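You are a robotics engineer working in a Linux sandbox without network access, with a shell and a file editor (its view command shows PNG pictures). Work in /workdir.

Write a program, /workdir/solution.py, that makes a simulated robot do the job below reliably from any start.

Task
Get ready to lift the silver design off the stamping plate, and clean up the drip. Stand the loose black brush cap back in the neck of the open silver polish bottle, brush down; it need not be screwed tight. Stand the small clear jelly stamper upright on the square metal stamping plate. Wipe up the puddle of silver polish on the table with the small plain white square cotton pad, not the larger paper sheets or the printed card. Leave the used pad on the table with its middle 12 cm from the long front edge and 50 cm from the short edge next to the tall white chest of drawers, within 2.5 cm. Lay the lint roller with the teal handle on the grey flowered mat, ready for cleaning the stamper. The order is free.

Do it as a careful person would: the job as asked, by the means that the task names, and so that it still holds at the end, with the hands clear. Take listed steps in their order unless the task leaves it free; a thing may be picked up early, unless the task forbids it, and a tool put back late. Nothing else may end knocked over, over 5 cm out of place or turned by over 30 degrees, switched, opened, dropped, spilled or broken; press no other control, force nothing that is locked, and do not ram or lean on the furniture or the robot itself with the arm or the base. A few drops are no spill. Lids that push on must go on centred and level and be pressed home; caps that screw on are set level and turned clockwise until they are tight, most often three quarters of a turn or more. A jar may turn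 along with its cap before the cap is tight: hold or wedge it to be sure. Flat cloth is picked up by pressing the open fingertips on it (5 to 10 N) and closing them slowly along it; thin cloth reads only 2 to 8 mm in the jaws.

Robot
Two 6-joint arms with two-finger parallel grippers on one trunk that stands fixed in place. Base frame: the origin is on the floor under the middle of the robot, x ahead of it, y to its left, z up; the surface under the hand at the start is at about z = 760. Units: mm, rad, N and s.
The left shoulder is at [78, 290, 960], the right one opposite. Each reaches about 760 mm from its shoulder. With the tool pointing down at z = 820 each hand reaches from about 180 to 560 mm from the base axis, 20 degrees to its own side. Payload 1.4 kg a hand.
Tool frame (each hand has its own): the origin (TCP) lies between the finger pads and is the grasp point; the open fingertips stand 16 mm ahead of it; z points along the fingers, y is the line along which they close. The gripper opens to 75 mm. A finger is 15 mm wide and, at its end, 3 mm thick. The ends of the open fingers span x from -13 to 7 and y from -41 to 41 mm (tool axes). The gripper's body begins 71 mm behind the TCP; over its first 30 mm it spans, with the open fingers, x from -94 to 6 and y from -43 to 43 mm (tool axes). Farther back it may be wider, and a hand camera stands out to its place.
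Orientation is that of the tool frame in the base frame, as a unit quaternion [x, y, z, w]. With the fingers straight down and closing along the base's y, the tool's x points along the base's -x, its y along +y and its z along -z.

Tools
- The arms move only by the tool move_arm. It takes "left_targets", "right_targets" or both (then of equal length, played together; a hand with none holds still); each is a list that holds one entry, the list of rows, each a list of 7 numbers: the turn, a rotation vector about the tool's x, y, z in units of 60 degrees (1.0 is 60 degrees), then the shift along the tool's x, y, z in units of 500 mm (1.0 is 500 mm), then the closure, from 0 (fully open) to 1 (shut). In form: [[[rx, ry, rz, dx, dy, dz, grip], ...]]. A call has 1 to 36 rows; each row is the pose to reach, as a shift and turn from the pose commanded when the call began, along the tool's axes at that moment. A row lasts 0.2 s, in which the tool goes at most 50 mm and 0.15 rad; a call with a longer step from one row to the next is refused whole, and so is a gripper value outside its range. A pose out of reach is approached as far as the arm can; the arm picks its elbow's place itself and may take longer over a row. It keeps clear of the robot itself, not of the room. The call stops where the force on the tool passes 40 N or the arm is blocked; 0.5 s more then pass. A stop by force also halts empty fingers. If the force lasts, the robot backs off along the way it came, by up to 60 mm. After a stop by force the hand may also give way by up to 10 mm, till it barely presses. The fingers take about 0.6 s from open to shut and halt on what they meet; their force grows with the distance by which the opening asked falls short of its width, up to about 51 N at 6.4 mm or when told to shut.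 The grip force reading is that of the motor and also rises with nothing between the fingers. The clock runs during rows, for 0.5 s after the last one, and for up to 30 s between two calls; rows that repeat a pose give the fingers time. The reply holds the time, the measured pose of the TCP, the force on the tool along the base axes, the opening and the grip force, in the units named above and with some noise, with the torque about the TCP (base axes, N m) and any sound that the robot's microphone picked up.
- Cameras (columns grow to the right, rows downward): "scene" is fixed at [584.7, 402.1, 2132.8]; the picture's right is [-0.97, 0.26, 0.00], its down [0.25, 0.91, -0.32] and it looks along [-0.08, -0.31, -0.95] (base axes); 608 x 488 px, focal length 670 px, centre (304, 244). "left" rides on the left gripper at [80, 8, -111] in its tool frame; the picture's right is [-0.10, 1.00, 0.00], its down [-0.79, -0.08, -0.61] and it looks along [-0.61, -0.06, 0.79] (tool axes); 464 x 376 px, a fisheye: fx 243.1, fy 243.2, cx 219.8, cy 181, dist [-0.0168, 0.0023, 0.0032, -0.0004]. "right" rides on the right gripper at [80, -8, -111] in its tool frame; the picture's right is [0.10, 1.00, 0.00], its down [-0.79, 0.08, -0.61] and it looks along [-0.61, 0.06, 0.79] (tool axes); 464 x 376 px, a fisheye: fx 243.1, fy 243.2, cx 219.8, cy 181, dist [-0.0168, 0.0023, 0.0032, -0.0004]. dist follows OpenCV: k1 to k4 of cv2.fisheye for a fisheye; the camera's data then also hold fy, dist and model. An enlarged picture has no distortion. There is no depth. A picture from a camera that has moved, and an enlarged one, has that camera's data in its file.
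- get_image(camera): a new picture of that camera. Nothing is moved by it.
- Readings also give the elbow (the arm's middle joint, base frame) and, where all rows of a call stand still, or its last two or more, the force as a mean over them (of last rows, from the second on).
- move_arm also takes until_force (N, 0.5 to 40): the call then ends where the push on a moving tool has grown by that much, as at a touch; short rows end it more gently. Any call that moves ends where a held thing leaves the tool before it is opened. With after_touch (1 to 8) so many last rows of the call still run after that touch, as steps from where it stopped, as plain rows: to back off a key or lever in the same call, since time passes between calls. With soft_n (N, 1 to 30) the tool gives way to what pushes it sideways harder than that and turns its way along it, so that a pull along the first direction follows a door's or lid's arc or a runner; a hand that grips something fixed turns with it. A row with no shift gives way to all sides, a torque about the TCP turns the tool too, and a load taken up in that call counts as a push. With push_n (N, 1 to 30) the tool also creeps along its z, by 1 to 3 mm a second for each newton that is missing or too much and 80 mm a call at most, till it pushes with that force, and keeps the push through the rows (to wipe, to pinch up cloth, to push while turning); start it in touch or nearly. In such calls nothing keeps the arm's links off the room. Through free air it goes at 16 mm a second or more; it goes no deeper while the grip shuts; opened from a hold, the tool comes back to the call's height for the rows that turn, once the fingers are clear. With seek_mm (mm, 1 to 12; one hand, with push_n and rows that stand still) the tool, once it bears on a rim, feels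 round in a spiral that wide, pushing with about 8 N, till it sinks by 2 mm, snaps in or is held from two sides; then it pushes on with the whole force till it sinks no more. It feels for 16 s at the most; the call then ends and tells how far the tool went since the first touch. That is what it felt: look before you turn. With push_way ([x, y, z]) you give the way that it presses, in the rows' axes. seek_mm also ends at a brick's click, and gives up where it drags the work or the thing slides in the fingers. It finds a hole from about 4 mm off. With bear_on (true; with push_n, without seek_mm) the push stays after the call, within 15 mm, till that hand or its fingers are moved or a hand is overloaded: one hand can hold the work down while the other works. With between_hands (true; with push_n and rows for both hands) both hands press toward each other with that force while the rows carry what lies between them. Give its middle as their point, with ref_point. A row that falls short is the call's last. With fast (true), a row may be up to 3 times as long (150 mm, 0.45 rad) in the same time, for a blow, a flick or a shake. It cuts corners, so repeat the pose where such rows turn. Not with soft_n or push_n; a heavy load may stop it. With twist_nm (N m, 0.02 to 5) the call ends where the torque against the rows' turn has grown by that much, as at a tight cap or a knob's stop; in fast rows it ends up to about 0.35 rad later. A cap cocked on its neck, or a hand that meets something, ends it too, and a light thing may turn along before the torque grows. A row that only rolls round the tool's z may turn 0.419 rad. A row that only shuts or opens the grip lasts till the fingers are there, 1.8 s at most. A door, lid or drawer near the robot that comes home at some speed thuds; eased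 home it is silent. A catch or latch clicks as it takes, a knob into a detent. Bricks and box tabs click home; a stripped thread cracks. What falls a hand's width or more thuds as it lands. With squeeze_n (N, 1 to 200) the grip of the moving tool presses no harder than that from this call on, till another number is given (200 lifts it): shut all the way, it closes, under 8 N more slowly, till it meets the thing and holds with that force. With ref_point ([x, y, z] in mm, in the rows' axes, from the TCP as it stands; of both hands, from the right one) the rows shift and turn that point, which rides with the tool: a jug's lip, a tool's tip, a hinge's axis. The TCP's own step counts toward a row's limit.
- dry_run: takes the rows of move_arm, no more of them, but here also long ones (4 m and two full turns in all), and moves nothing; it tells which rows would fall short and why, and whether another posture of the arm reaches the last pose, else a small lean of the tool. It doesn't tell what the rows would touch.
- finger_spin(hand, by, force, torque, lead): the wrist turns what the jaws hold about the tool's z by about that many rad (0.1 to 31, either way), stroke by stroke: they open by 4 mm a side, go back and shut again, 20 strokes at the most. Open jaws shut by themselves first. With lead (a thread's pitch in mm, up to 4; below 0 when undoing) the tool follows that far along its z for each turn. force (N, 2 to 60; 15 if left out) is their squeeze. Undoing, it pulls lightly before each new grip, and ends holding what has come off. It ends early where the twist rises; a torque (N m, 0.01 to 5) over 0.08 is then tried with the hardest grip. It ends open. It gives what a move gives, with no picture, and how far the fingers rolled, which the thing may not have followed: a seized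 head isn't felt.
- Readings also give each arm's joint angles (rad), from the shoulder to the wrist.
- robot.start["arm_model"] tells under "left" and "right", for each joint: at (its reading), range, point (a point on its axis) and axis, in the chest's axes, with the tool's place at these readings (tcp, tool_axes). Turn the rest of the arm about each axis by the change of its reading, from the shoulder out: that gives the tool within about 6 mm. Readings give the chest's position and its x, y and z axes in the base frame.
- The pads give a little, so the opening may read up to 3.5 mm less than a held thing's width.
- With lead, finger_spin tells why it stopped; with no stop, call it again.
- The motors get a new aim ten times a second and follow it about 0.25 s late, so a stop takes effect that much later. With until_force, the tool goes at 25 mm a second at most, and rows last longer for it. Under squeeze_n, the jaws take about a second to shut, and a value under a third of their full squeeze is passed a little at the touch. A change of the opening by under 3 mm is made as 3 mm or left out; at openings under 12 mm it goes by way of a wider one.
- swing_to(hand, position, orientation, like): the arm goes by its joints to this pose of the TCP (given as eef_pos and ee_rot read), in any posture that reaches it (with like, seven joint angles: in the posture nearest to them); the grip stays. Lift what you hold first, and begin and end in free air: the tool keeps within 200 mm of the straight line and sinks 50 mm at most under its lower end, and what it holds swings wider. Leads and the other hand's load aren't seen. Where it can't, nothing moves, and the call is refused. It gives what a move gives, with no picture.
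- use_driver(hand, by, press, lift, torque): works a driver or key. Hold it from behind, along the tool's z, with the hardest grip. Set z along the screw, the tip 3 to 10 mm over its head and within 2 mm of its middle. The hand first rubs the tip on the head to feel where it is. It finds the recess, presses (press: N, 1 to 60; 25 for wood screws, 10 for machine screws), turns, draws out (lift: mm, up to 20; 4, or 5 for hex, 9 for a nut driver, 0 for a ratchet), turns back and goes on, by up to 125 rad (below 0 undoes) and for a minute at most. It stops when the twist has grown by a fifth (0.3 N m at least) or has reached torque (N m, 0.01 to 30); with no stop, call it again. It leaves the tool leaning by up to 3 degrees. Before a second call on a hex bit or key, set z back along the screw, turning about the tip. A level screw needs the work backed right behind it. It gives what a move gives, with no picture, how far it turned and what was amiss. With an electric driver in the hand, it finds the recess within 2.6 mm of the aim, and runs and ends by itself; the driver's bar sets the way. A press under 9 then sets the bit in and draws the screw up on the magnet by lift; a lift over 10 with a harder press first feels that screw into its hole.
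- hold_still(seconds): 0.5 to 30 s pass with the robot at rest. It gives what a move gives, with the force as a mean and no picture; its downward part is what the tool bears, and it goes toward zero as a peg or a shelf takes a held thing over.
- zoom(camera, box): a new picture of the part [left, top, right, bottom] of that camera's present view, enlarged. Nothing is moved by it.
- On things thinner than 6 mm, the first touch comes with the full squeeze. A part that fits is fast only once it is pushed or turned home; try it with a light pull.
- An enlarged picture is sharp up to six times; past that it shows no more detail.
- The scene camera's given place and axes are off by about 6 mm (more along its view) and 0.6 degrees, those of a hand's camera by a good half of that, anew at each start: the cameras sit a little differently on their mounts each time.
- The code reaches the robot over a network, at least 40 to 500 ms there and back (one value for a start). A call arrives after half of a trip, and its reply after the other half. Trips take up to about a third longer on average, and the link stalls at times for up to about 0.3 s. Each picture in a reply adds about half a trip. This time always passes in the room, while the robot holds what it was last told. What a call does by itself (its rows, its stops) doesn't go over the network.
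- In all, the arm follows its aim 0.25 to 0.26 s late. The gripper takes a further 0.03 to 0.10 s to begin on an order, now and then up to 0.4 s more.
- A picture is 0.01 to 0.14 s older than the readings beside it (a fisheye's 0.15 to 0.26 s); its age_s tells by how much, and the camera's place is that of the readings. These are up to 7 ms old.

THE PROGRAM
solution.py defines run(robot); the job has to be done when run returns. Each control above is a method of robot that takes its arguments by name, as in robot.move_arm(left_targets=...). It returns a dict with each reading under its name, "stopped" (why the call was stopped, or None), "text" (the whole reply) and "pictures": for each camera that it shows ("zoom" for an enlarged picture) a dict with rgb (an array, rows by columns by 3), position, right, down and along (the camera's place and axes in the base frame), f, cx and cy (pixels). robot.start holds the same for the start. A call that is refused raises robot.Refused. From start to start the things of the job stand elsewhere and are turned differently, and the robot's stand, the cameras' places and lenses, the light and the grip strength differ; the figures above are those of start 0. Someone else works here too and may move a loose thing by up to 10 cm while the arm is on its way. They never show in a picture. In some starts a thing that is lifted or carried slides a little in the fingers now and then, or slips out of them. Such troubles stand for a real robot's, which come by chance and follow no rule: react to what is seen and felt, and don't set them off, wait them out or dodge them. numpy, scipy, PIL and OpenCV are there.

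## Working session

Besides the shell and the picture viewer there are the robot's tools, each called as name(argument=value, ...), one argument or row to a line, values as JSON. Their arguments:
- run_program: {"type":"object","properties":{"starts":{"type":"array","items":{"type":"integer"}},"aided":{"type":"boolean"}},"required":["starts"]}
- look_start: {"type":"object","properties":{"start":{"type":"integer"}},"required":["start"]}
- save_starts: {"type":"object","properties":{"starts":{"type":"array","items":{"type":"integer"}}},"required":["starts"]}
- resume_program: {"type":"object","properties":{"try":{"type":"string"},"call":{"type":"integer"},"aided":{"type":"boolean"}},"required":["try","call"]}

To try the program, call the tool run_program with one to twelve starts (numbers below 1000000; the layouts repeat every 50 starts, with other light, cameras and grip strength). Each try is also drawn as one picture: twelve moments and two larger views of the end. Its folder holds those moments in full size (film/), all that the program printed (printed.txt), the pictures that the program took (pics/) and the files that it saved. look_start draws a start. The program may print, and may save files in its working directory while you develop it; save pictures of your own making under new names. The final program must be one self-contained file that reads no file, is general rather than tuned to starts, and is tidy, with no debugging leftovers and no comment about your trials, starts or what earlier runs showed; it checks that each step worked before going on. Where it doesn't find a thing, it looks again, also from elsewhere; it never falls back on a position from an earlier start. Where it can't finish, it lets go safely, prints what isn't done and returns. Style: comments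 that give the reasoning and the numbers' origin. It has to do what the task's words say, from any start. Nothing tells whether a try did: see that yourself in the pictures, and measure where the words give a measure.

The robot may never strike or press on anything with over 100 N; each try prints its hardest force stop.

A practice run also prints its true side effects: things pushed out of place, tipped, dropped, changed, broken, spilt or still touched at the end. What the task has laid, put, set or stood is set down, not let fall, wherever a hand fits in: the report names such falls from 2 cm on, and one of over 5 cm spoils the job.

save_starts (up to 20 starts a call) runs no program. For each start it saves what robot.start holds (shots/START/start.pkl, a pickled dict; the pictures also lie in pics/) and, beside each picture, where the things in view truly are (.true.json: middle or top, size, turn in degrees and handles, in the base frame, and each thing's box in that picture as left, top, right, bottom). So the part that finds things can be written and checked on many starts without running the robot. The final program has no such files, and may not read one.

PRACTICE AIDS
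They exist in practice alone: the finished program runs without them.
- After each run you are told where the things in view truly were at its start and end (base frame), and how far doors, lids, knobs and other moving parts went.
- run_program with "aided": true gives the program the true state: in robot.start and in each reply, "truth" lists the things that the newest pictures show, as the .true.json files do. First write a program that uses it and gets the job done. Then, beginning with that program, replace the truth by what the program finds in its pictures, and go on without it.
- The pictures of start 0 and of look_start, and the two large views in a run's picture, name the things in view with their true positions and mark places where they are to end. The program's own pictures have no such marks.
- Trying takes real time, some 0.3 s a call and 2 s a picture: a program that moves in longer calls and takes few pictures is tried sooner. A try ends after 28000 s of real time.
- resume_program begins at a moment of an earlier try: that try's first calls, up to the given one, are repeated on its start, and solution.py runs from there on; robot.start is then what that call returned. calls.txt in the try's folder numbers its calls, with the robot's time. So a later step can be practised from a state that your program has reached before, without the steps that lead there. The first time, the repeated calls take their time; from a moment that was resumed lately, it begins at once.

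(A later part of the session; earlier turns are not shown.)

View /workdir/v/a.png

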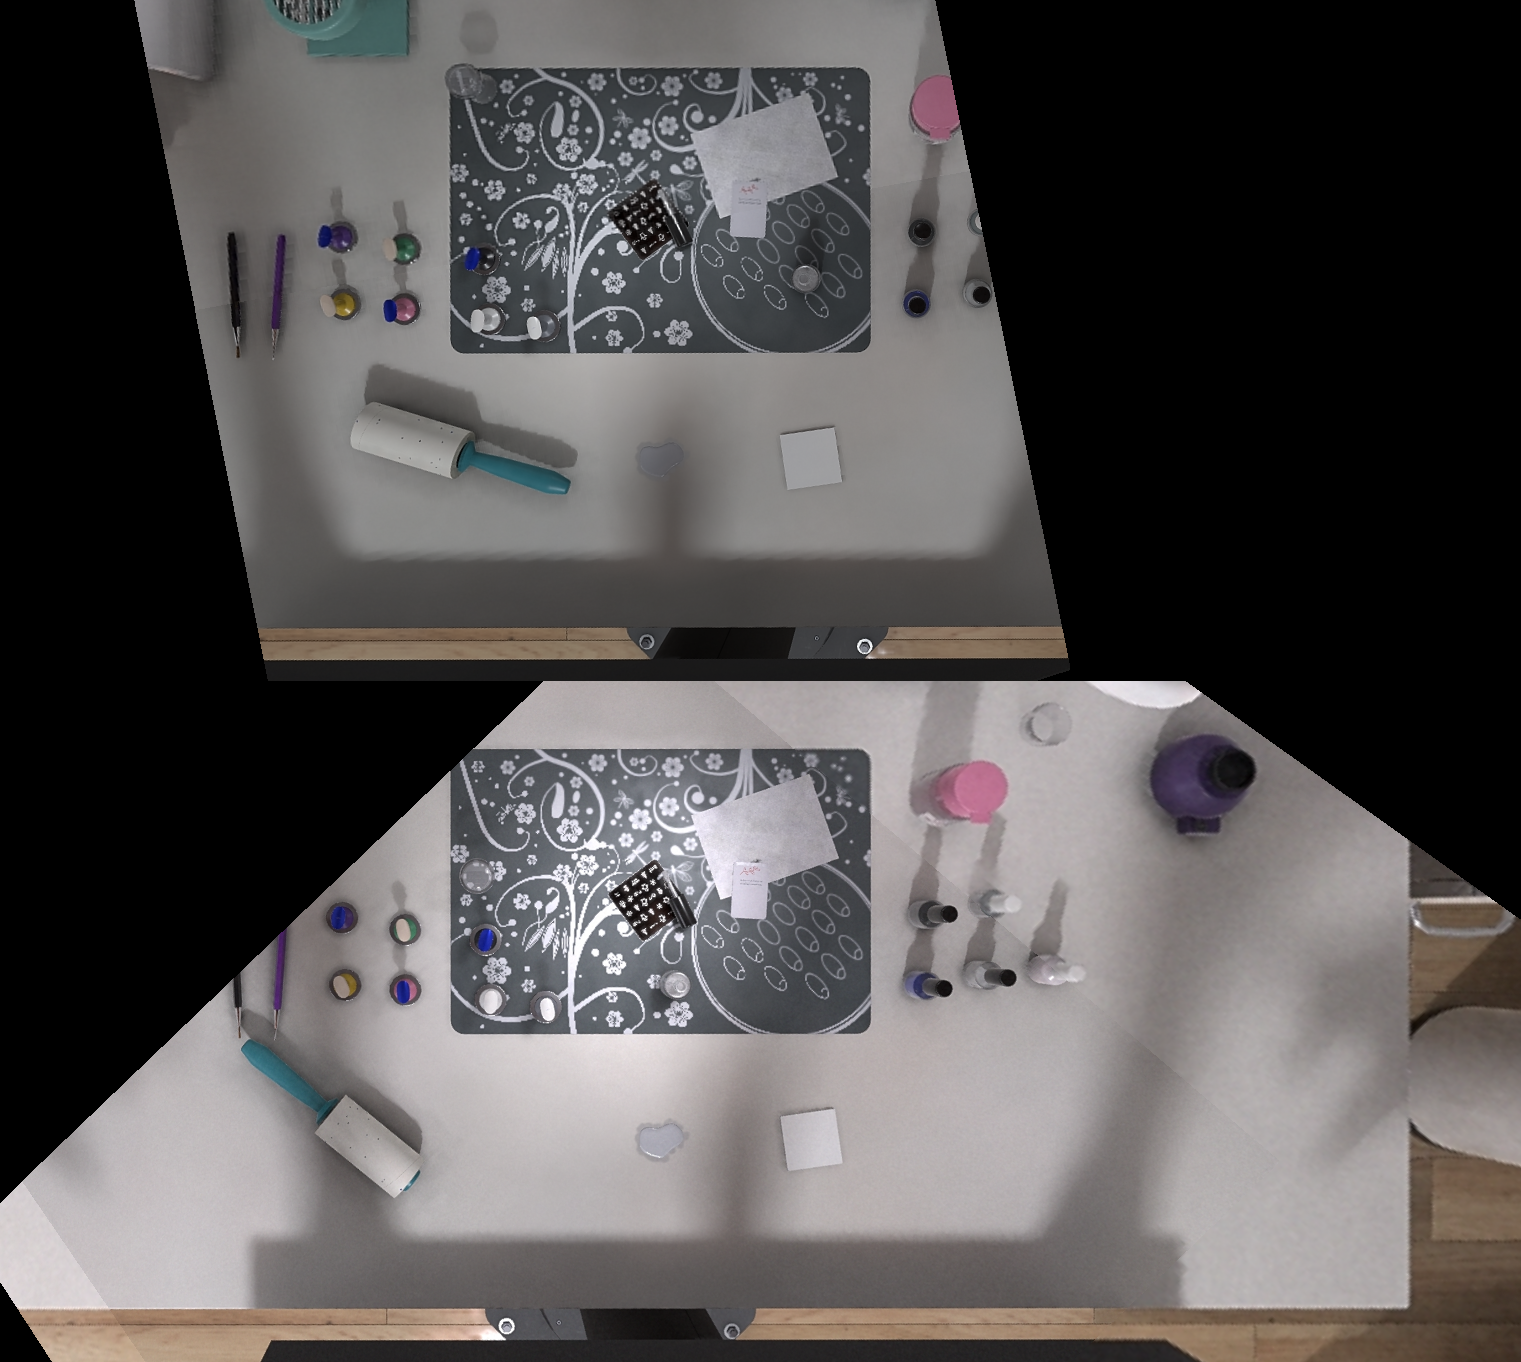

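```bash
cd /workdir; cat > exp2.py <<'E'
from exp1 import *
def run(robot):
    robot=dev.Rec(robot)
    arms,sc,mat,T,m,W=setup(robot)
    a=arms['right'];calib(a,mat)
    pad=W(T['cotton pad']['centre']);pud=W(m+[-245,0,0]);goal=W(m+[-298,-250,0]);pinch=m[1]>25
    R=leaning(.14,0.);op=44 if pinch else 34
    def st(tag,r=None):
        print(tag,r and r[:60],a.pose()[0],a.width(),a.reply['right_contact_force']);p,A=a.pose();dev.keep('w'+tag,a.enlarged(np.array([at_height(p,760)]),70))
    a.swing([a.solve(at_height(pad,900),R)[0],a.solve(at_height(pad,800),R)[0]],opening=op);p0=a.pose()[0];print('loc',a.locate() is not None,a.pose()[0]-p0);st('above')
    st('near',a.shift(at_height(pad,784),R))
    st('press',a.play([a.aim]*8,push_n=7))
    if pinch:
        for w in (36,28,20,12,0): a.play([a.aim]*3,w,push_n=7)
        st('pinched');st('up',a.shift(at_height(pad,820),R));a.shift(at_height(pud,820),R);st('over');a.shift(at_height(pud,790),R);st('down',a.play([a.aim]*10,push_n=4))
    def drag(to,**k):
        p,A=a.aim;d=(to-a.pose()[0])*[1,1,0];n=int(np.linalg.norm(d)//10)+1
        return a.play([(p+d*i/n,A) for i in range(1,n+1)],push_n=5)
    st('on',drag(pud))
    for d in ([0,30,0],[15,-20,0],[-15,20,0]): st('rub',drag(pud+d))
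    st('goal',drag(goal));st('goal',drag(goal))
    if pinch: a.jaws(40)
    st('up',a.shift(at_height(goal,850),R));a.swing([a.park])
    for v in sc.cover(corners(pad,(100,200)),.7): dev.keep('end',v)
    print(goal-W(dev.things(robot.last)['cotton pad']['centre']))
E
cat > show.py <<'E'
from tools import *
import dev,sys,re;M=dev.load()
ims=[];size=int(sys.argv[2]);cols=int(sys.argv[3])
for run in sys.argv[4:]:
    for v in dev.views(run,M):
        if re.fullmatch(sys.argv[1],v.tag):
            im=cv2.resize(bright(v.rgb,.8),(size,size*v.rgb.shape[0]//v.rgb.shape[1]),interpolation=cv2.INTER_AREA);cv2.putText(im,run.split('start')[1]+' '+v.tag,(3,14),0,.45,(255,255,0));ims.append(im)
print(len(ims));save('v/a.png',tile(ims,cols))
E
```

```text
(no output)
```

run_program(
  starts=[4,1],
  aided=true,
)

```text
start 4: the program ran to its end; ended at 104 s after 55 calls; force stops 0; side effects: none; picture: runs/015_start4/film.png
truly, at the start (base frame, mm): polish brush cap middle [591.0, -15.0, 770.0], turned 32.0 degrees; silver stamping polish middle [530.0, -147.0, 785.0], turned -17.0 degrees; jelly stamper middle [720.0, 177.0, 784.0], turned 75.0 degrees; penguin stamping plate middle [589.0, 12.0, 762.0], turned 126.0 degrees; cotton pad middle [350.0, -150.0, 761.0], its own corners [[319.0, -127.0, 761.0], [327.0, -181.0, 761.0], [381.0, -173.0, 761.0], [373.0, -119.0, 761.0]], 100% lying open; table front strip top [305.0, 0.0, 760.0], turned -90.0 degrees; lint roller middle [358.0, 186.0, 783.0], turned 73.0 degrees; flowered work mat middle [598.0, 0.0, 761.0], turned -90.0 degrees; sticky roll middle [373.0, 236.0, 783.0], turned to -0.0 degrees (shut 0.0, open 360.0); practice nail on the grey stand middle [483.0, 115.0, 778.0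], turned -78.0 degrees; practice nail on the white stand middle [490.0, 170.0, 778.0], turned -95.0 degrees; polish brush cap middle [505.0, -255.0, 798.0], turned -115.0 degrees; blue stamping polish middle [505.0, -255.0, 783.0], turned -115.0 degrees; practice nail on the pink stand middle [500.0, 255.0, 777.0], turned -86.0 degrees; polish brush cap middle [515.0, -315.0, 798.0], turned -101.0 degrees; practice nail on the black stand middle [550.0, 175.0, 778.0], turned -104.0 degrees
truly, at the end (base frame, mm): polish brush cap middle [591.0, -15.0, 770.0], turned 32.0 degrees; silver stamping polish middle [530.0, -147.0, 785.0], turned -17.0 degrees; jelly stamper middle [720.0, 177.0, 784.0], turned 75.0 degrees; penguin stamping plate middle [589.0, 12.0, 762.0], turned 126.0 degrees; cotton pad middle [299.0, -257.0, 761.0], its own corners [[269.0, -232.0, 761.0], [274.0, -287.0, 761.0], [328.0, -282.0, 761.0], [323.0, -227.0, 761.0]], 100% lying open; table front strip top [305.0, 0.0, 760.0], turned -90.0 degrees; lint roller middle [358.0, 186.0, 783.0], turned 73.0 degrees; flowered work mat middle [598.0, 0.0, 761.0], turned -90.0 degrees; sticky roll middle [373.0, 236.0, 783.0], turned to -0.0 degrees (shut 0.0, open 360.0)
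truly, parts that move: sticky roll turns from 0 (shut) to 360 (open) degrees: -0 at the start, -0 to -0 on the way, -0 at the end
loc True [4.8 0.5 1.1]
above None [ 346.9 -148.8  801.5] 34.2 [-2.1, -1.0, 0.6]
near None [ 342.9 -150.6  782.5] 34.2 [0.0, 0.4, 1.0]
press None [ 342.6 -150.3  778.7] 34.2 [-1.8, -1.3, 8.6]
on None [340.7  -8.9 779.1] 34.2 [-3.2, -5.2, 6.2]
rub None [342.6  27.9 779.4] 34.2 [-6.3, -8.9, 6.0]
rub None [357.    9.8 780.3] 33.9 [3.8, 7.1, 8.0]
rub None [353.1  12.4 780.6] 34.2 [5.5, 1.6, 8.4]
goal None [ 290.7 -255.7  778.4] 33.9 [2.6, 4.0, 8.8]
goal None [ 290.4 -254.9  778.1] 33.9 [-3.8, 0.3, 9.7]
up None [ 286.4 -255.5  839.7] 34.2 [0.3, -1.1, -2.2]
[1. 7. 0.]

start 1: the program ran to its end; ended at 101 s after 72 calls; force stops 0; side effects: none; picture: runs/015_start1/film.png
truly, at the start (base frame, mm): polish brush cap middle [591.0, 35.0, 770.0], turned 32.0 degrees; silver stamping polish middle [506.0, 38.0, 785.0], turned 76.0 degrees; jelly stamper middle [612.0, 233.0, 784.0], turned 47.0 degrees; penguin stamping plate middle [589.0, 62.0, 762.0], turned 126.0 degrees; cotton pad middle [350.0, -100.0, 761.0], its own corners [[319.0, -77.0, 761.0], [327.0, -131.0, 761.0], [381.0, -123.0, 761.0], [373.0, -69.0, 761.0]], 100% lying open; table front strip top [305.0, 50.0, 760.0], turned -90.0 degrees; lint roller middle [381.0, 378.0, 783.0], turned -129.0 degrees; flowered work mat middle [598.0, 50.0, 761.0], turned -90.0 degrees; practice nail on the grey stand middle [483.0, 165.0, 778.0], turned -78.0 degrees; sticky roll middle [349.0, 338.0, 783.0], turned to -0.0 degrees (shut 0.0, open 360.0); practice nail on the white stand middle [490.0, 220.0, 778.0], turned -95.0 degrees; polish brush cap middle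 [505.0, -205.0, 798.0], turned -115.0 degrees; blue stamping polish middle [505.0, -205.0, 783.0], turned -115.0 degrees; practice nail on the pink stand middle [500.0, 305.0, 777.0], turned -86.0 degrees; practice nail on the black stand middle [550.0, 225.0, 778.0], turned -104.0 degrees; polish brush cap middle [515.0, -265.0, 798.0], turned -101.0 degrees
truly, at the end (base frame, mm): polish brush cap middle [591.0, 35.0, 770.0], turned 32.0 degrees; silver stamping polish middle [506.0, 38.0, 785.0], turned 76.0 degrees; jelly stamper middle [612.0, 233.0, 784.0], turned 47.0 degrees; penguin stamping plate middle [589.0, 62.0, 762.0], turned 126.0 degrees; cotton pad middle [304.0, -211.0, 762.0], its own corners [[279.0, -182.0, 761.0], [275.0, -237.0, 762.0], [330.0, -237.0, 761.0], [333.0, -189.0, 761.0]], 100% lying open; table front strip top [305.0, 50.0, 760.0], turned -90.0 degrees; lint roller middle [381.0, 378.0, 783.0], turned -129.0 degrees; flowered work mat middle [598.0, 50.0, 761.0], turned -90.0 degrees; sticky roll middle [349.0, 338.0, 783.0], turned to -0.0 degrees (shut 0.0, open 360.0)
truly, parts that move: sticky roll turns from 0 (shut) to 360 (open) degrees: -0 at the start, -0 to -0 on the way, -0 at the end; jelly stamper head slides from 0 (shut) to 4 (open) mm: -0 at the start, -0 to -0 on the way, -0 at the end
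loc True [ 6.3 -0.1 -0.1]
above None [357.2 -95.4 799.6] 44.0 [-0.7, -1.0, 0.6]
near None [349.7 -96.3 783. ] 44.0 [0.0, -0.3, 2.6]
press None [349.6 -95.9 777.5] 44.0 [-2.0, -3.0, 8.4]
pinched None [349.5 -93.3 777.2] 3.9 [-1.6, -1.5, 10.4]
up None [347.9 -99.2 800.6] 3.6 [0.6, 0.5, -2.0]
over None [351.6  52.6 800.4] 3.6 [-6.1, -8.1, -0.4]
down None [351.8  51.2 778.5] 3.6 [3.3, 3.8, 7.0]
on None [351.7  51.3 778.3] 3.6 [-5.2, -5.9, 5.0]
rub None [352.5  70.5 778.6] 3.4 [-5.8, -9.4, 6.5]
rub None [357.   64.8 778.2] 3.4 [1.9, 6.9, 7.7]
rub None [353.6  67.5 778.3] 3.4 [3.9, 4.8, 8.7]
goal None [ 325.5 -174.5  777.9] 2.8 [3.3, 7.2, 10.6]
goal None [ 308.5 -200.   778.7] 2.8 [4.4, 5.2, 8.9]
up None [ 277.8 -216.3  837.8] 39.8 [1.1, -1.3, -2.1]
[-4. 11. -1.]
```

```bash
cd /workdir; python show.py 'w.*|end' 250 7 015_start4 015_start1
```

```text
28
```

View /workdir/v/a.png

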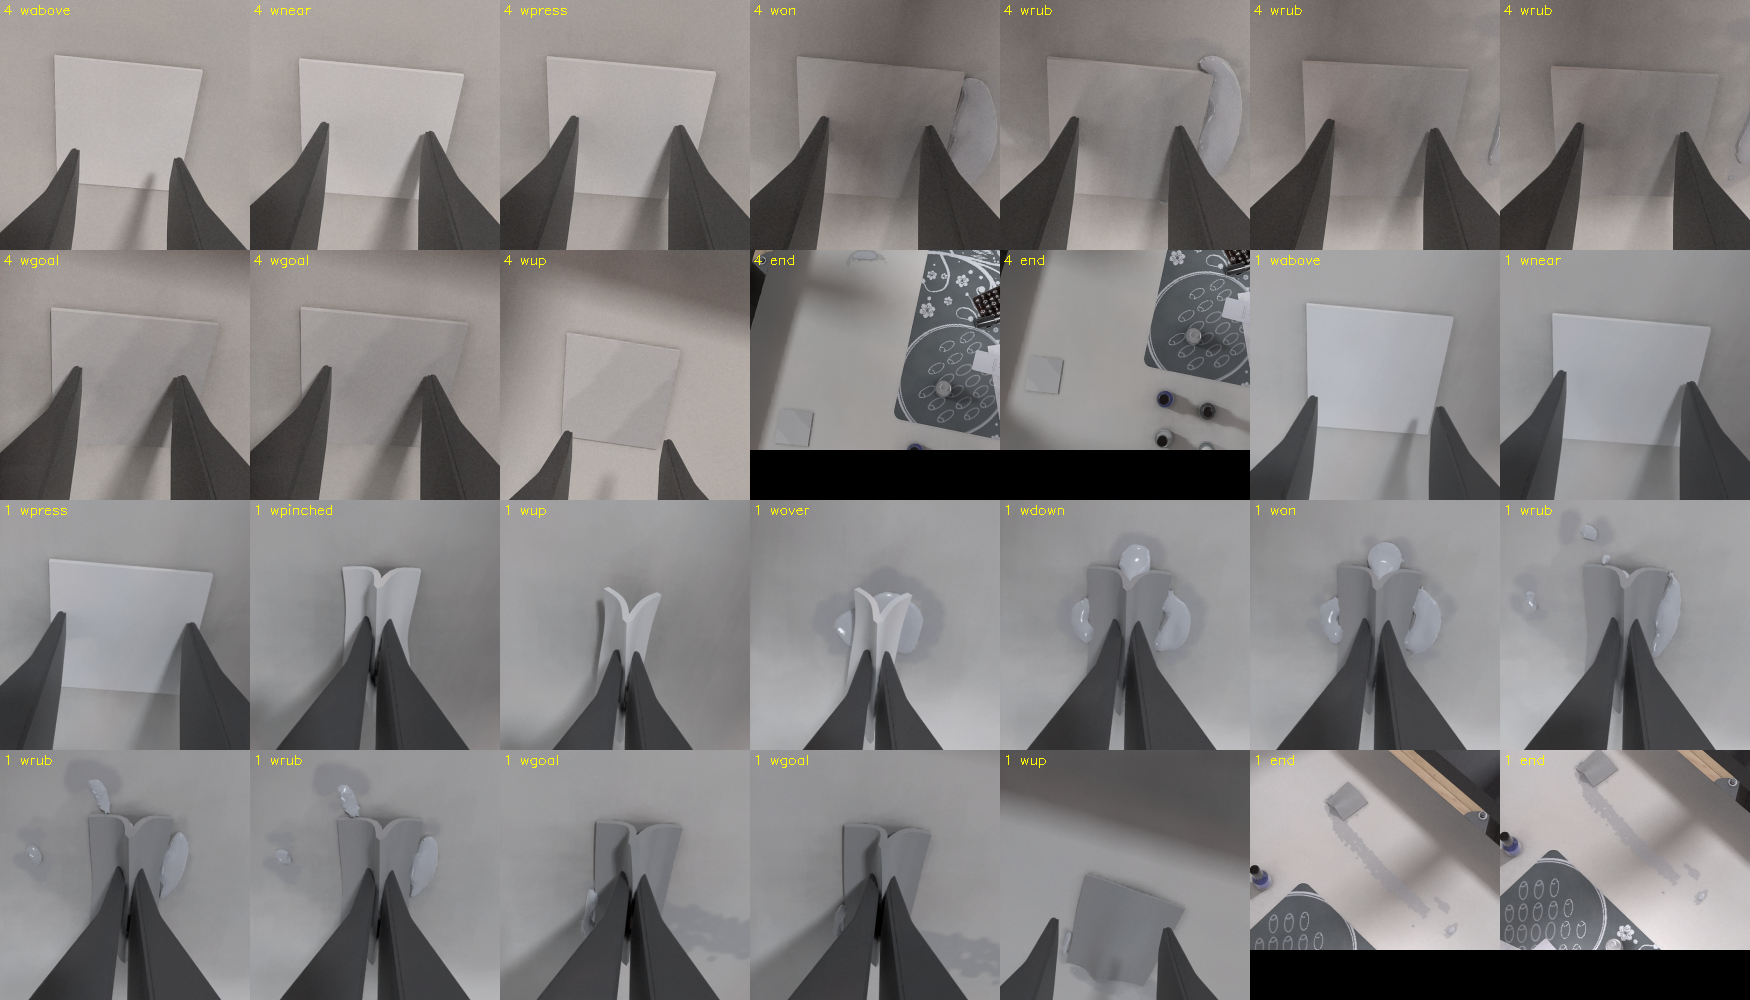

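```bash
cd /workdir; python - <<'E'
from tools import *
import dev;M=dev.load()
for r in ('015_start4','015_start1'):
    C=dev.calls(r);print([t for t in C[-1][2]['truth'] if 'pad' in t['name'] or 'pud' in t['name'] or 'spill' in t['name']]); print(sorted({t['name'] for c in C for t in c[2].get('truth',[])}))
ims=[]
for r in ('015_start4','015_start1'):
    V=dev.views(r,M);c=V[0].extra['centre']
    P=M.grid(M.at_height(c+[-255,-90,0],760),(75,210),.4)
    for t in ('front','end'): ims.append(np.uint8(M.mosaic([v for v in V if v.tag==t],P))[::-1,::-1])
save('v/a.png',tile(ims,1))
E
ls runs/015_start4 runs/015_start4/film; grep -n "push\|press" runs/015_start4/calls.txt | head -3
```

```text
[{'name': 'cotton pad', 'centre': [299.0, -257.0, 761.0], 'corners': [[328.0, -282.0, 761.0], [323.0, -227.0, 761.0], [269.0, -232.0, 761.0], [274.0, -287.0, 761.0]], 'top_z': 761.0, 'own_corners': [[269.0, -232.0, 761.0], [274.0, -287.0, 761.0], [328.0, -282.0, 761.0], [323.0, -227.0, 761.0]], 'lies_open': 1.0}]
['black stamping polish', 'blue stamping polish', 'clean-up brush', 'cotton pad', 'dotting tool', 'flowered work mat', 'gel polish bottle', 'jelly stamper', 'lint roller', 'paper towel', 'penguin stamping plate', 'polish brush cap', 'practice nail on the black stand', 'practice nail on the green stand', 'practice nail on the grey stand', 'practice nail on the pink stand', 'practice nail on the white stand', 'practice nail on the yellow stand', 'scraper card', 'silver stamping polish', 'sticky roll', 'table front strip', 'top coat bottle', 'white stamping polish']
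[{'name': 'cotton pad', 'centre': [304.0, -211.0, 762.0], 'corners': [[333.0, -189.0, 761.0], [279.0, -182.0, 761.0], [275.0, -237.0, 762.0], [330.0, -237.0, 761.0]], 'top_z': 770.0, 'own_corners': [[279.0, -182.0, 761.0], [275.0, -237.0, 762.0], [330.0, -237.0, 761.0], [333.0, -189.0, 761.0]], 'lies_open': 1.0}]
['black stamping polish', 'blue stamping polish', 'clean-up brush', 'cotton pad', 'dotting tool', 'flowered work mat', 'gel polish bottle', 'jelly stamper', 'jelly stamper head', 'lint roller', 'paper towel', 'penguin stamping plate', 'polish brush cap', 'practice nail on the black stand', 'practice nail on the grey stand', 'practice nail on the pink stand', 'practice nail on the white stand', 'practice nail on the yellow stand', 'scraper card', 'silver stamping polish', 'sticky roll', 'table front strip', 'white stamping polish']
runs/015_start4:
calls.pkl
calls.txt
film
film.png
pics
printed.txt
solution.py
views.pkl

runs/015_start4/film:
00_0s.png
01_8s.png
02_17s.png
03_23s.png
04_40s.png
05_50s.png
06_64s.png
07_69s.png
08_82s.png
09_92s.png
10_103s.png
11_104s.png
```

View /workdir/v/a.png

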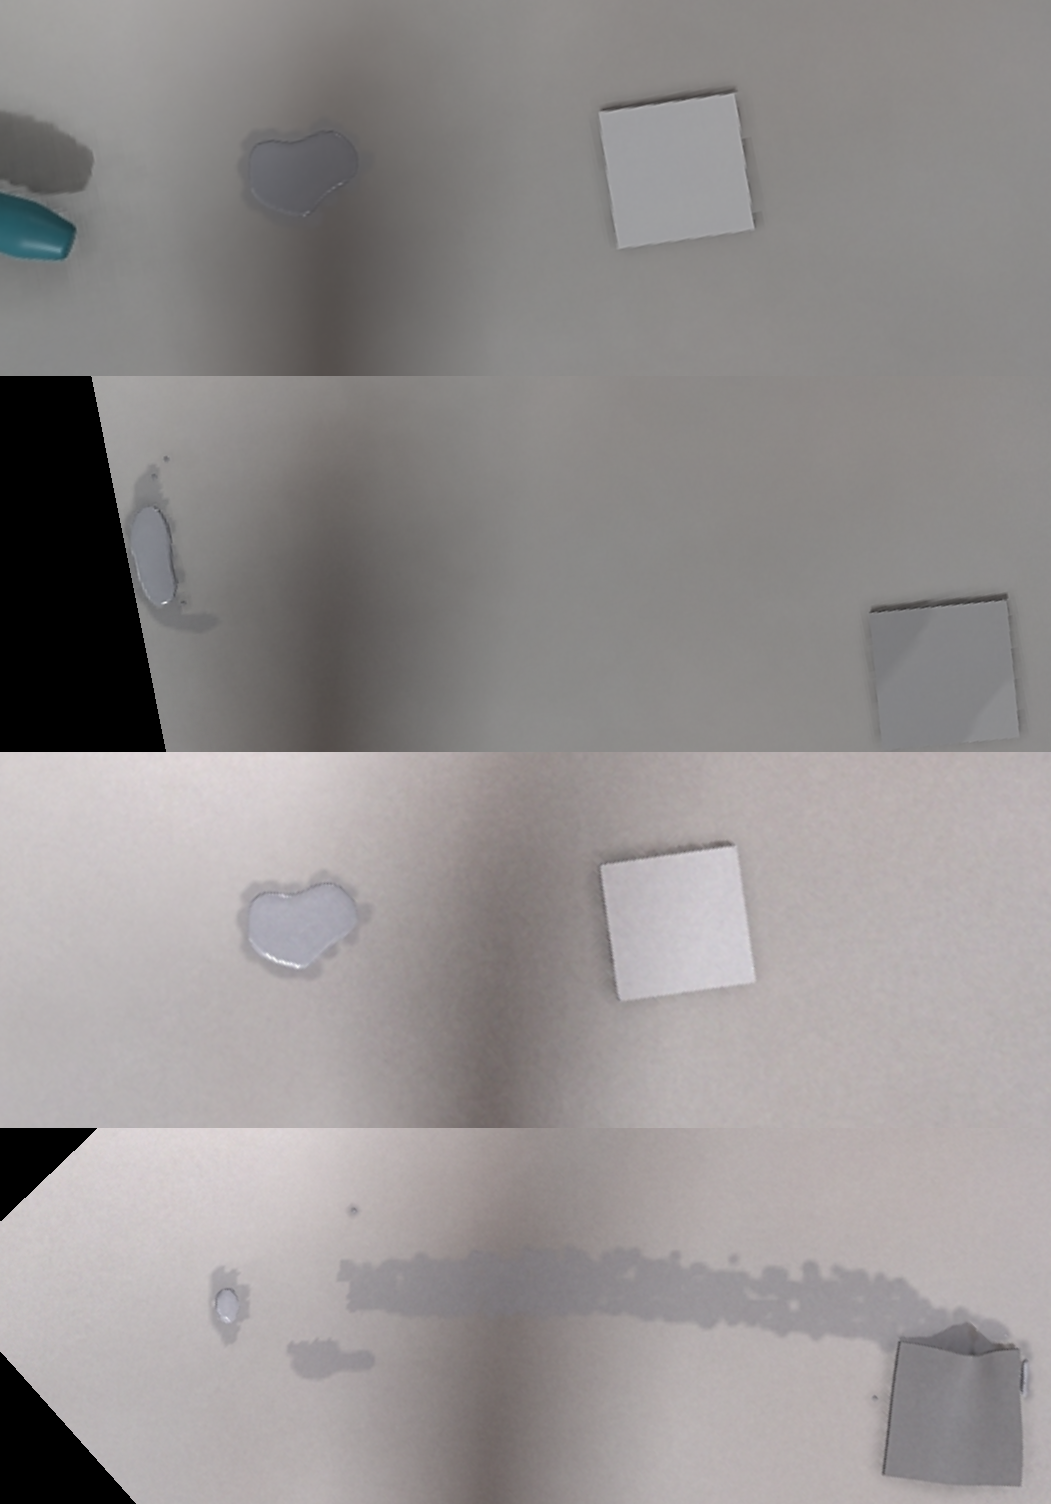

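```bash
cd /workdir && ls && wc -l src/*.py *.py && cat src/a_core.py
```

```text
__pycache__
dev.py
exp1.py
exp2.py
feas.py
kin0.py
lay.py
lib.py
loc0.py
pics
runs
shots
show.py
side.py
solution.py
src
start0
t1.py
t2.py
t3.py
t4.py
t5.py
t6.py
t7.py
t8.py
tools.py
v
vis0.py
  307 src/a_core.py
   70 src/b_outline.py
  255 src/c_arm.py
   68 src/d_plan.py
   58 dev.py
   93 exp1.py
   25 exp2.py
   67 feas.py
   19 kin0.py
   19 lay.py
  101 lib.py
   67 loc0.py
    8 show.py
   19 side.py
    2 solution.py
   16 t1.py
   18 t2.py
   25 t3.py
    9 t4.py
    9 t5.py
   21 t6.py
    9 t7.py
   27 t8.py
   37 tools.py
   50 vis0.py
 1399 total
import copy

import cv2
import numpy as np
from scipy import ndimage
from scipy.optimize import least_squares
from scipy.spatial.transform import Rotation

# All lengths are mm, in the base frame. The things' sizes were measured in enlarged pictures.
TABLE_Z = 760.0
MAT_Z = 761.0
MAT_HALF = np.array([142.5, 210.0])
UP = np.array([0.0, 0.0, 1.0])


class Trouble(Exception):
    """A step did not work out; the caller may look again and retry."""


# ---------------------------------------------------------------- geometry

def turn(axis, angle):
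    return Rotation.from_rotvec(np.multiply.outer(angle, np.eye(3)[axis])).as_matrix()


def heading(angle):
    return np.stack([np.cos(angle), np.sin(angle), np.zeros_like(angle)], -1)


def unit(v):
    return v / np.linalg.norm(v, axis=-1, keepdims=True)


def rotvec(R):
    return Rotation.from_matrix(R).as_rotvec()


def spin(v):
    return Rotation.from_rotvec(v).as_matrix()


def at_height(p, z):
    return np.array([p[0], p[1], z], float)


def combinations(*values):
    return [a.ravel() for a in np.meshgrid(*values, indexing="ij")]


def leaning(azimuth, lean):
    """Tool axes with the fingers leaning from straight down toward an azimuth, closing level."""
    return turn(2, azimuth) @ turn(1, np.pi - lean)


def grid(centre, half, step, yaw=0.0):
    """Points of a level rectangle; rows run along its own x, columns along its y."""
    x, y = (np.arange(-h, h + step / 2, step) for h in half)
    R = turn(2, yaw)
    return centre + x[:, None, None] * R[:, 0] + y[None, :, None] * R[:, 1]


def corners(centre, half, yaw=0.0):
    signs = np.array([[1, 1], [1, -1], [-1, -1], [-1, 1]])
    return centre + (signs * half) @ turn(2, yaw)[:, :2].T


def grey(rgb):
    return cv2.cvtColor(rgb, cv2.COLOR_RGB2GRAY).astype(np.float32)


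def peak(values):
    """Place of the largest value along the last axis, refined by a parabola, and that value."""
    k = np.clip(values.argmax(-1), 1, values.shape[-1] - 2)[..., None]
    a, b, c = (np.take_along_axis(values, k + i, -1)[..., 0] for i in (-1, 0, 1))
    return k[..., 0] + np.clip((c - a) / np.maximum(2 * (2 * b - a - c), 1e-9), -1, 1), b


# ---------------------------------------------------------------- cameras

class View:
    """A picture and the camera that took it."""

    def __init__(self, picture):
        self.rgb = picture["rgb"]
        self.C = np.array(picture["position"], float)
        u, _, vt = np.linalg.svd(np.stack([picture[k] for k in ("right", "down", "along")], 1))
        self.R = u @ vt
        self.f = np.array([picture["f"], picture.get("fy", picture["f"])])
        self.centre = np.array([picture["cx"], picture["cy"]]) - 0.5  # arrays index pixel middles
        self.dist = picture["dist"] if picture.get("model") == "fisheye" else None
        self.size = np.array(self.rgb.shape[1::-1])

    def placed(self, C, R):
        other = copy.copy(self)
        other.C, other.R = C, R
        return other

    def nudged(self, v):
        return self.placed(self.C + v[3:6], self.R @ spin(v[:3]))

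    def _stretch(self, angle):
        return np.polyval([*self.dist[::-1], 1.0], angle * angle)

    def pixels(self, points):
        d = (np.asarray(points, float) - self.C) @ self.R
        if self.dist is None:
            return d[..., :2] / np.maximum(d[..., 2:], 1e-3) * self.f + self.centre
        r = np.hypot(d[..., :1], d[..., 1:2]) + 1e-9
        angle = np.arctan2(r, d[..., 2:])
        return d[..., :2] / r * angle * self._stretch(angle) * self.f + self.centre

    def rays(self, pixels):
        n = (np.asarray(pixels, float) - self.centre) / self.f
        if self.dist is None:
            return unit(np.concatenate([n, np.ones_like(n[..., :1])], -1)) @ self.R.T
        angle = r = np.linalg.norm(n, axis=-1, keepdims=True) + 1e-9
        for _ in range(3):
            angle = r / self._stretch(angle)
        return np.concatenate([n / r * np.sin(angle), np.cos(angle)], -1) @ self.R.T

    def hit(self, pixels, z):
        d = self.rays(pixels)
        return self.C + d * (z - self.C[2]) / np.minimum(d[..., 2:], -1e-3)

    def inset(self, points):
        """How many pixels inside the picture's frame the points fall."""
        uv = self.pixels(points)
        return np.minimum(uv, self.size - 1 - uv).min(-1)

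    def sample(self, points, image=None):
        uv = self.pixels(points).astype(np.float32)
        return cv2.remap(self.rgb if image is None else image, uv, None, cv2.INTER_LINEAR,
                         borderMode=cv2.BORDER_REPLICATE)


def mosaic(views, points):
    """Colours of a 2-D array of points, blended from overlapping views; black where unseen."""
    total = np.zeros(points.shape, np.float32)
    weight = np.zeros(points.shape[:2] + (1,), np.float32)
    for view in views:
        w = np.clip(view.inset(points), 0, 30)[..., None]
        if w.any():
            total += view.sample(points) * w
            weight += w
    return total / np.maximum(weight, 1e-6)


class SceneCamera:
    """The fixed camera. Its given place is only approximate, until the mat has refined it."""

    def __init__(self, robot):
        self.robot = robot
        self.view = View(robot.start["pictures"]["scene"])

    def picture(self):
        picture = self.robot.get_image(camera="scene")["pictures"]["scene"]
        return View(picture).placed(self.view.C, self.view.R)

    def cover(self, outline, step):
        """Enlarged pictures that together show a convex outline at about step mm a pixel."""
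        view = self.view
        uv = view.pixels(outline)
        depth = (outline.mean(0) - view.C) @ view.R[:, 2]
        size = view.size * np.clip(step * view.f[0] / depth, 1 / 6, 1)
        low = np.clip(uv.min(0), 0, view.size - size)
        high = np.clip(uv.max(0) - size, low, view.size - size)
        counts = np.ceil((high - low) / (0.95 * size)).astype(int) + 1
        views = []
        for u, v in zip(*combinations(*(np.linspace(*a) for a in zip(low, high, counts)))):
            box = np.float32([u, v] + size * np.array([[0, 0], [1, 0], [1, 1], [0, 1]]))
            if cv2.intersectConvexConvex(box, np.float32(uv))[0] > 1:
                reply = self.robot.zoom(camera="scene", box=box[[0, 2]].ravel().tolist())
                views.append(View(reply["pictures"]["zoom"]).placed(view.C, view.R))
        return views


class Mat:
    """The flowered mat: a sharp top view of it is the map by which the hands find their place."""

    STEP = 0.4

    def __init__(self, scene):
        self.scene = scene
        self._find_roughly()
        self._fit_edges(scene.cover(self.outline(30), self.STEP))
        self.points = grid(self.centre, MAT_HALF + 25, self.STEP, self.yaw)
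        self._rays = {}
        self._draw()

    def outline(self, margin=0.0):
        return corners(self.centre, MAT_HALF + margin, self.yaw)

    def local(self, points):
        return ((points - self.centre) @ turn(2, self.yaw))[..., :2]

    def refresh(self):
        self.views = self.scene.cover(self.outline(25), self.STEP)
        self._draw()

    def _draw(self):
        self.rgb = mosaic(self.views, self.points)
        self.grey = grey(self.rgb)
        seen = ndimage.minimum_filter(self.grey, 9) > 0
        self._soft = cv2.GaussianBlur(self.grey, (0, 0), 1.2) * seen

    def _find_roughly(self):
        """The rectangle of the mat's size that is darker inside than outside on all four sides."""
        view, step, best = self.scene.picture(), 4.0, (0.0,)
        nx, ny = np.round(MAT_HALF / step).astype(int)
        for yaw in np.radians(np.arange(-30, 31, 1.5)):
            points = grid(np.array([620.0, 0.0, MAT_Z]), (360, 520), step, yaw)
            shade = np.log(grey(view.sample(points)) + 5)
            score = 0.0
            for axis, half, length in ((0, nx, ny), (1, ny, nx)):
                rise = np.roll(shade, -2, axis) - np.roll(shade, 2, axis)
                for side in (1, -1):
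                    edge = ndimage.uniform_filter1d(np.clip(side * rise, -0.4, 0.4), 2 * length, 1 - axis)
                    score = score + np.roll(edge, -side * half, axis) / 4
            k = np.unravel_index(score.argmax(), score.shape)
            best = max(best, (score[k], yaw, points[k]), key=lambda b: b[0])
        if best[0] < 0.12:
            raise Trouble("the mat is not in sight")
        _, self.yaw, self.centre = best

    def _fit_edges(self, views):
        """Four straight edges of known length fix the camera's height and lean over the table."""
        given, centre, yaw = self.scene.view, self.centre, self.yaw
        v = np.zeros(9)

        def errors(v, edges):
            camera, R = given.nudged(v), turn(2, yaw + v[8])
            off = [((camera.hit(uv, MAT_Z) - centre - [v[6], v[7], 0]) @ R)[:, axis] - place
                   for axis, place, uv in edges]
            return np.concatenate(off + [v[:3] / 0.06, v[3:6] / 50])  # the given place, weakly

        for reach in (12, 3, 1.5):
            edges, camera = [], given.nudged(v)
            self.views = [view.placed(camera.C, camera.R) for view in views]
            for axis, side in ((0, 1), (0, -1), (1, 1), (1, -1)):
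                along = np.arange(20 - MAT_HALF[1 - axis], MAT_HALF[1 - axis] - 20, 3.0)
                out = side * turn(2, self.yaw)[:, axis]
                line = self.centre + MAT_HALF[axis] * out + along[:, None] * turn(2, self.yaw)[:, 1 - axis]
                shade = grey(mosaic(self.views, line[:, None] + np.arange(-reach, reach, 0.2)[:, None] * out))
                k, rise = peak(ndimage.gaussian_filter1d(shade, 2, axis=1, order=1))
                good = (rise > 2) & (shade.min(1) > 0)
                found = line + (0.2 * k - reach)[:, None] * out
                edges.append((axis, side * MAT_HALF[axis], camera.pixels(found[good])))
            fit = least_squares(errors, v, args=(edges,), loss="cauchy", f_scale=reach / 10,
                                x_scale=[0.001] * 3 + [1] * 5 + [0.001])
            v = fit.x
            self.centre, self.yaw = centre + [v[6], v[7], 0], yaw + v[8]
        if (np.abs(fit.fun) < 0.3).sum() < 150:
            raise Trouble("the mat's edges are not clear")
        self.scene.view = camera = given.nudged(v)
        self.views = [view.placed(camera.C, camera.R) for view in views]

    def _expected(self, view):
        """The map as a camera would see it, and where it is known."""
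        key = (*view.f, *view.centre)
        if key not in self._rays:
            u, v = ((np.arange(2 * n) + 0.5) / 2 - 0.5 for n in view.size)
            self._rays[key] = (view.rays(np.stack(np.meshgrid(u, v), -1)) @ view.R).astype(np.float32)
        d = self._rays[key] @ (view.R.T @ turn(2, self.yaw)).astype(np.float32)
        start = self.local(view.C) - self.local(self.points[0, 0])
        place = (start + d[..., :2] * ((MAT_Z - view.C[2]) / np.minimum(d[..., 2:], -1e-3))) / self.STEP
        image = cv2.remap(self._soft, place[..., ::-1].astype(np.float32), None, cv2.INTER_LINEAR)
        image, known = (cv2.resize(a, tuple(view.size), interpolation=cv2.INTER_AREA)
                        for a in (image, np.float32(image > 0)))
        return image, known > 0.99

    def _matches(self, view, shade, reach, half):
        """Map points and the pixels at which the patches round them are really seen."""
        expected, known = self._expected(view)
        known = ndimage.minimum_filter(known, 2 * half + 1, mode="constant")
        padded = cv2.copyMakeBorder(shade, *[reach] * 4, cv2.BORDER_REPLICATE)
        pairs = []
        for y, x in np.argwhere(known[::half, ::half]) * half:
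            patch = expected[y - half:y + half + 1, x - half:x + half + 1]
            if patch.std() < 8:
                continue
            window = padded[y - half:y + half + 1 + 2 * reach, x - half:x + half + 1 + 2 * reach]
            fit = cv2.matchTemplate(window, patch, cv2.TM_CCOEFF_NORMED)
            _, best, _, (i, j) = cv2.minMaxLoc(fit)
            if best > 0.65 and 0 < min(i, j) and max(i, j) < 2 * reach:
                pairs.append((x, y, x + peak(fit[j])[0] - reach, y + peak(fit[:, i])[0] - reach))
        pairs = np.array(pairs, float).reshape(-1, 4)
        return view.hit(pairs[:, :2], MAT_Z), pairs[:, 2:]

    def locate(self, view, reach):
        """A hand camera's true place, searched within reach pixels; None if the match is poor."""
        shade, v = grey(view.rgb), np.zeros(6)

        def errors(v, points, seen):
            return np.concatenate([(view.nudged(v).pixels(points) - seen).ravel(), v[:3] * 2, v[3:] / 30])

        for reach, half in ((reach, 14), (6, 10), (3, 8), (3, 8), (3, 8)):
            found, before = self._matches(view.nudged(v), shade, reach, half), v
            if len(found[0]) < 12:
                return None
            for scale in (reach / 3, reach / 10):
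                fit = least_squares(errors, v, args=found, loss="cauchy", f_scale=scale,
                                    x_scale=[0.005] * 3 + [1] * 3)
                v = fit.x
            if reach == 3 and np.abs(v - before)[3:].max() < 0.3:
                break
        good = np.linalg.norm(fit.fun[:-6].reshape(-1, 2), axis=1) < 0.6
        return view.nudged(v) if good.sum() >= 45 and good.mean() > 0.6 else None
```

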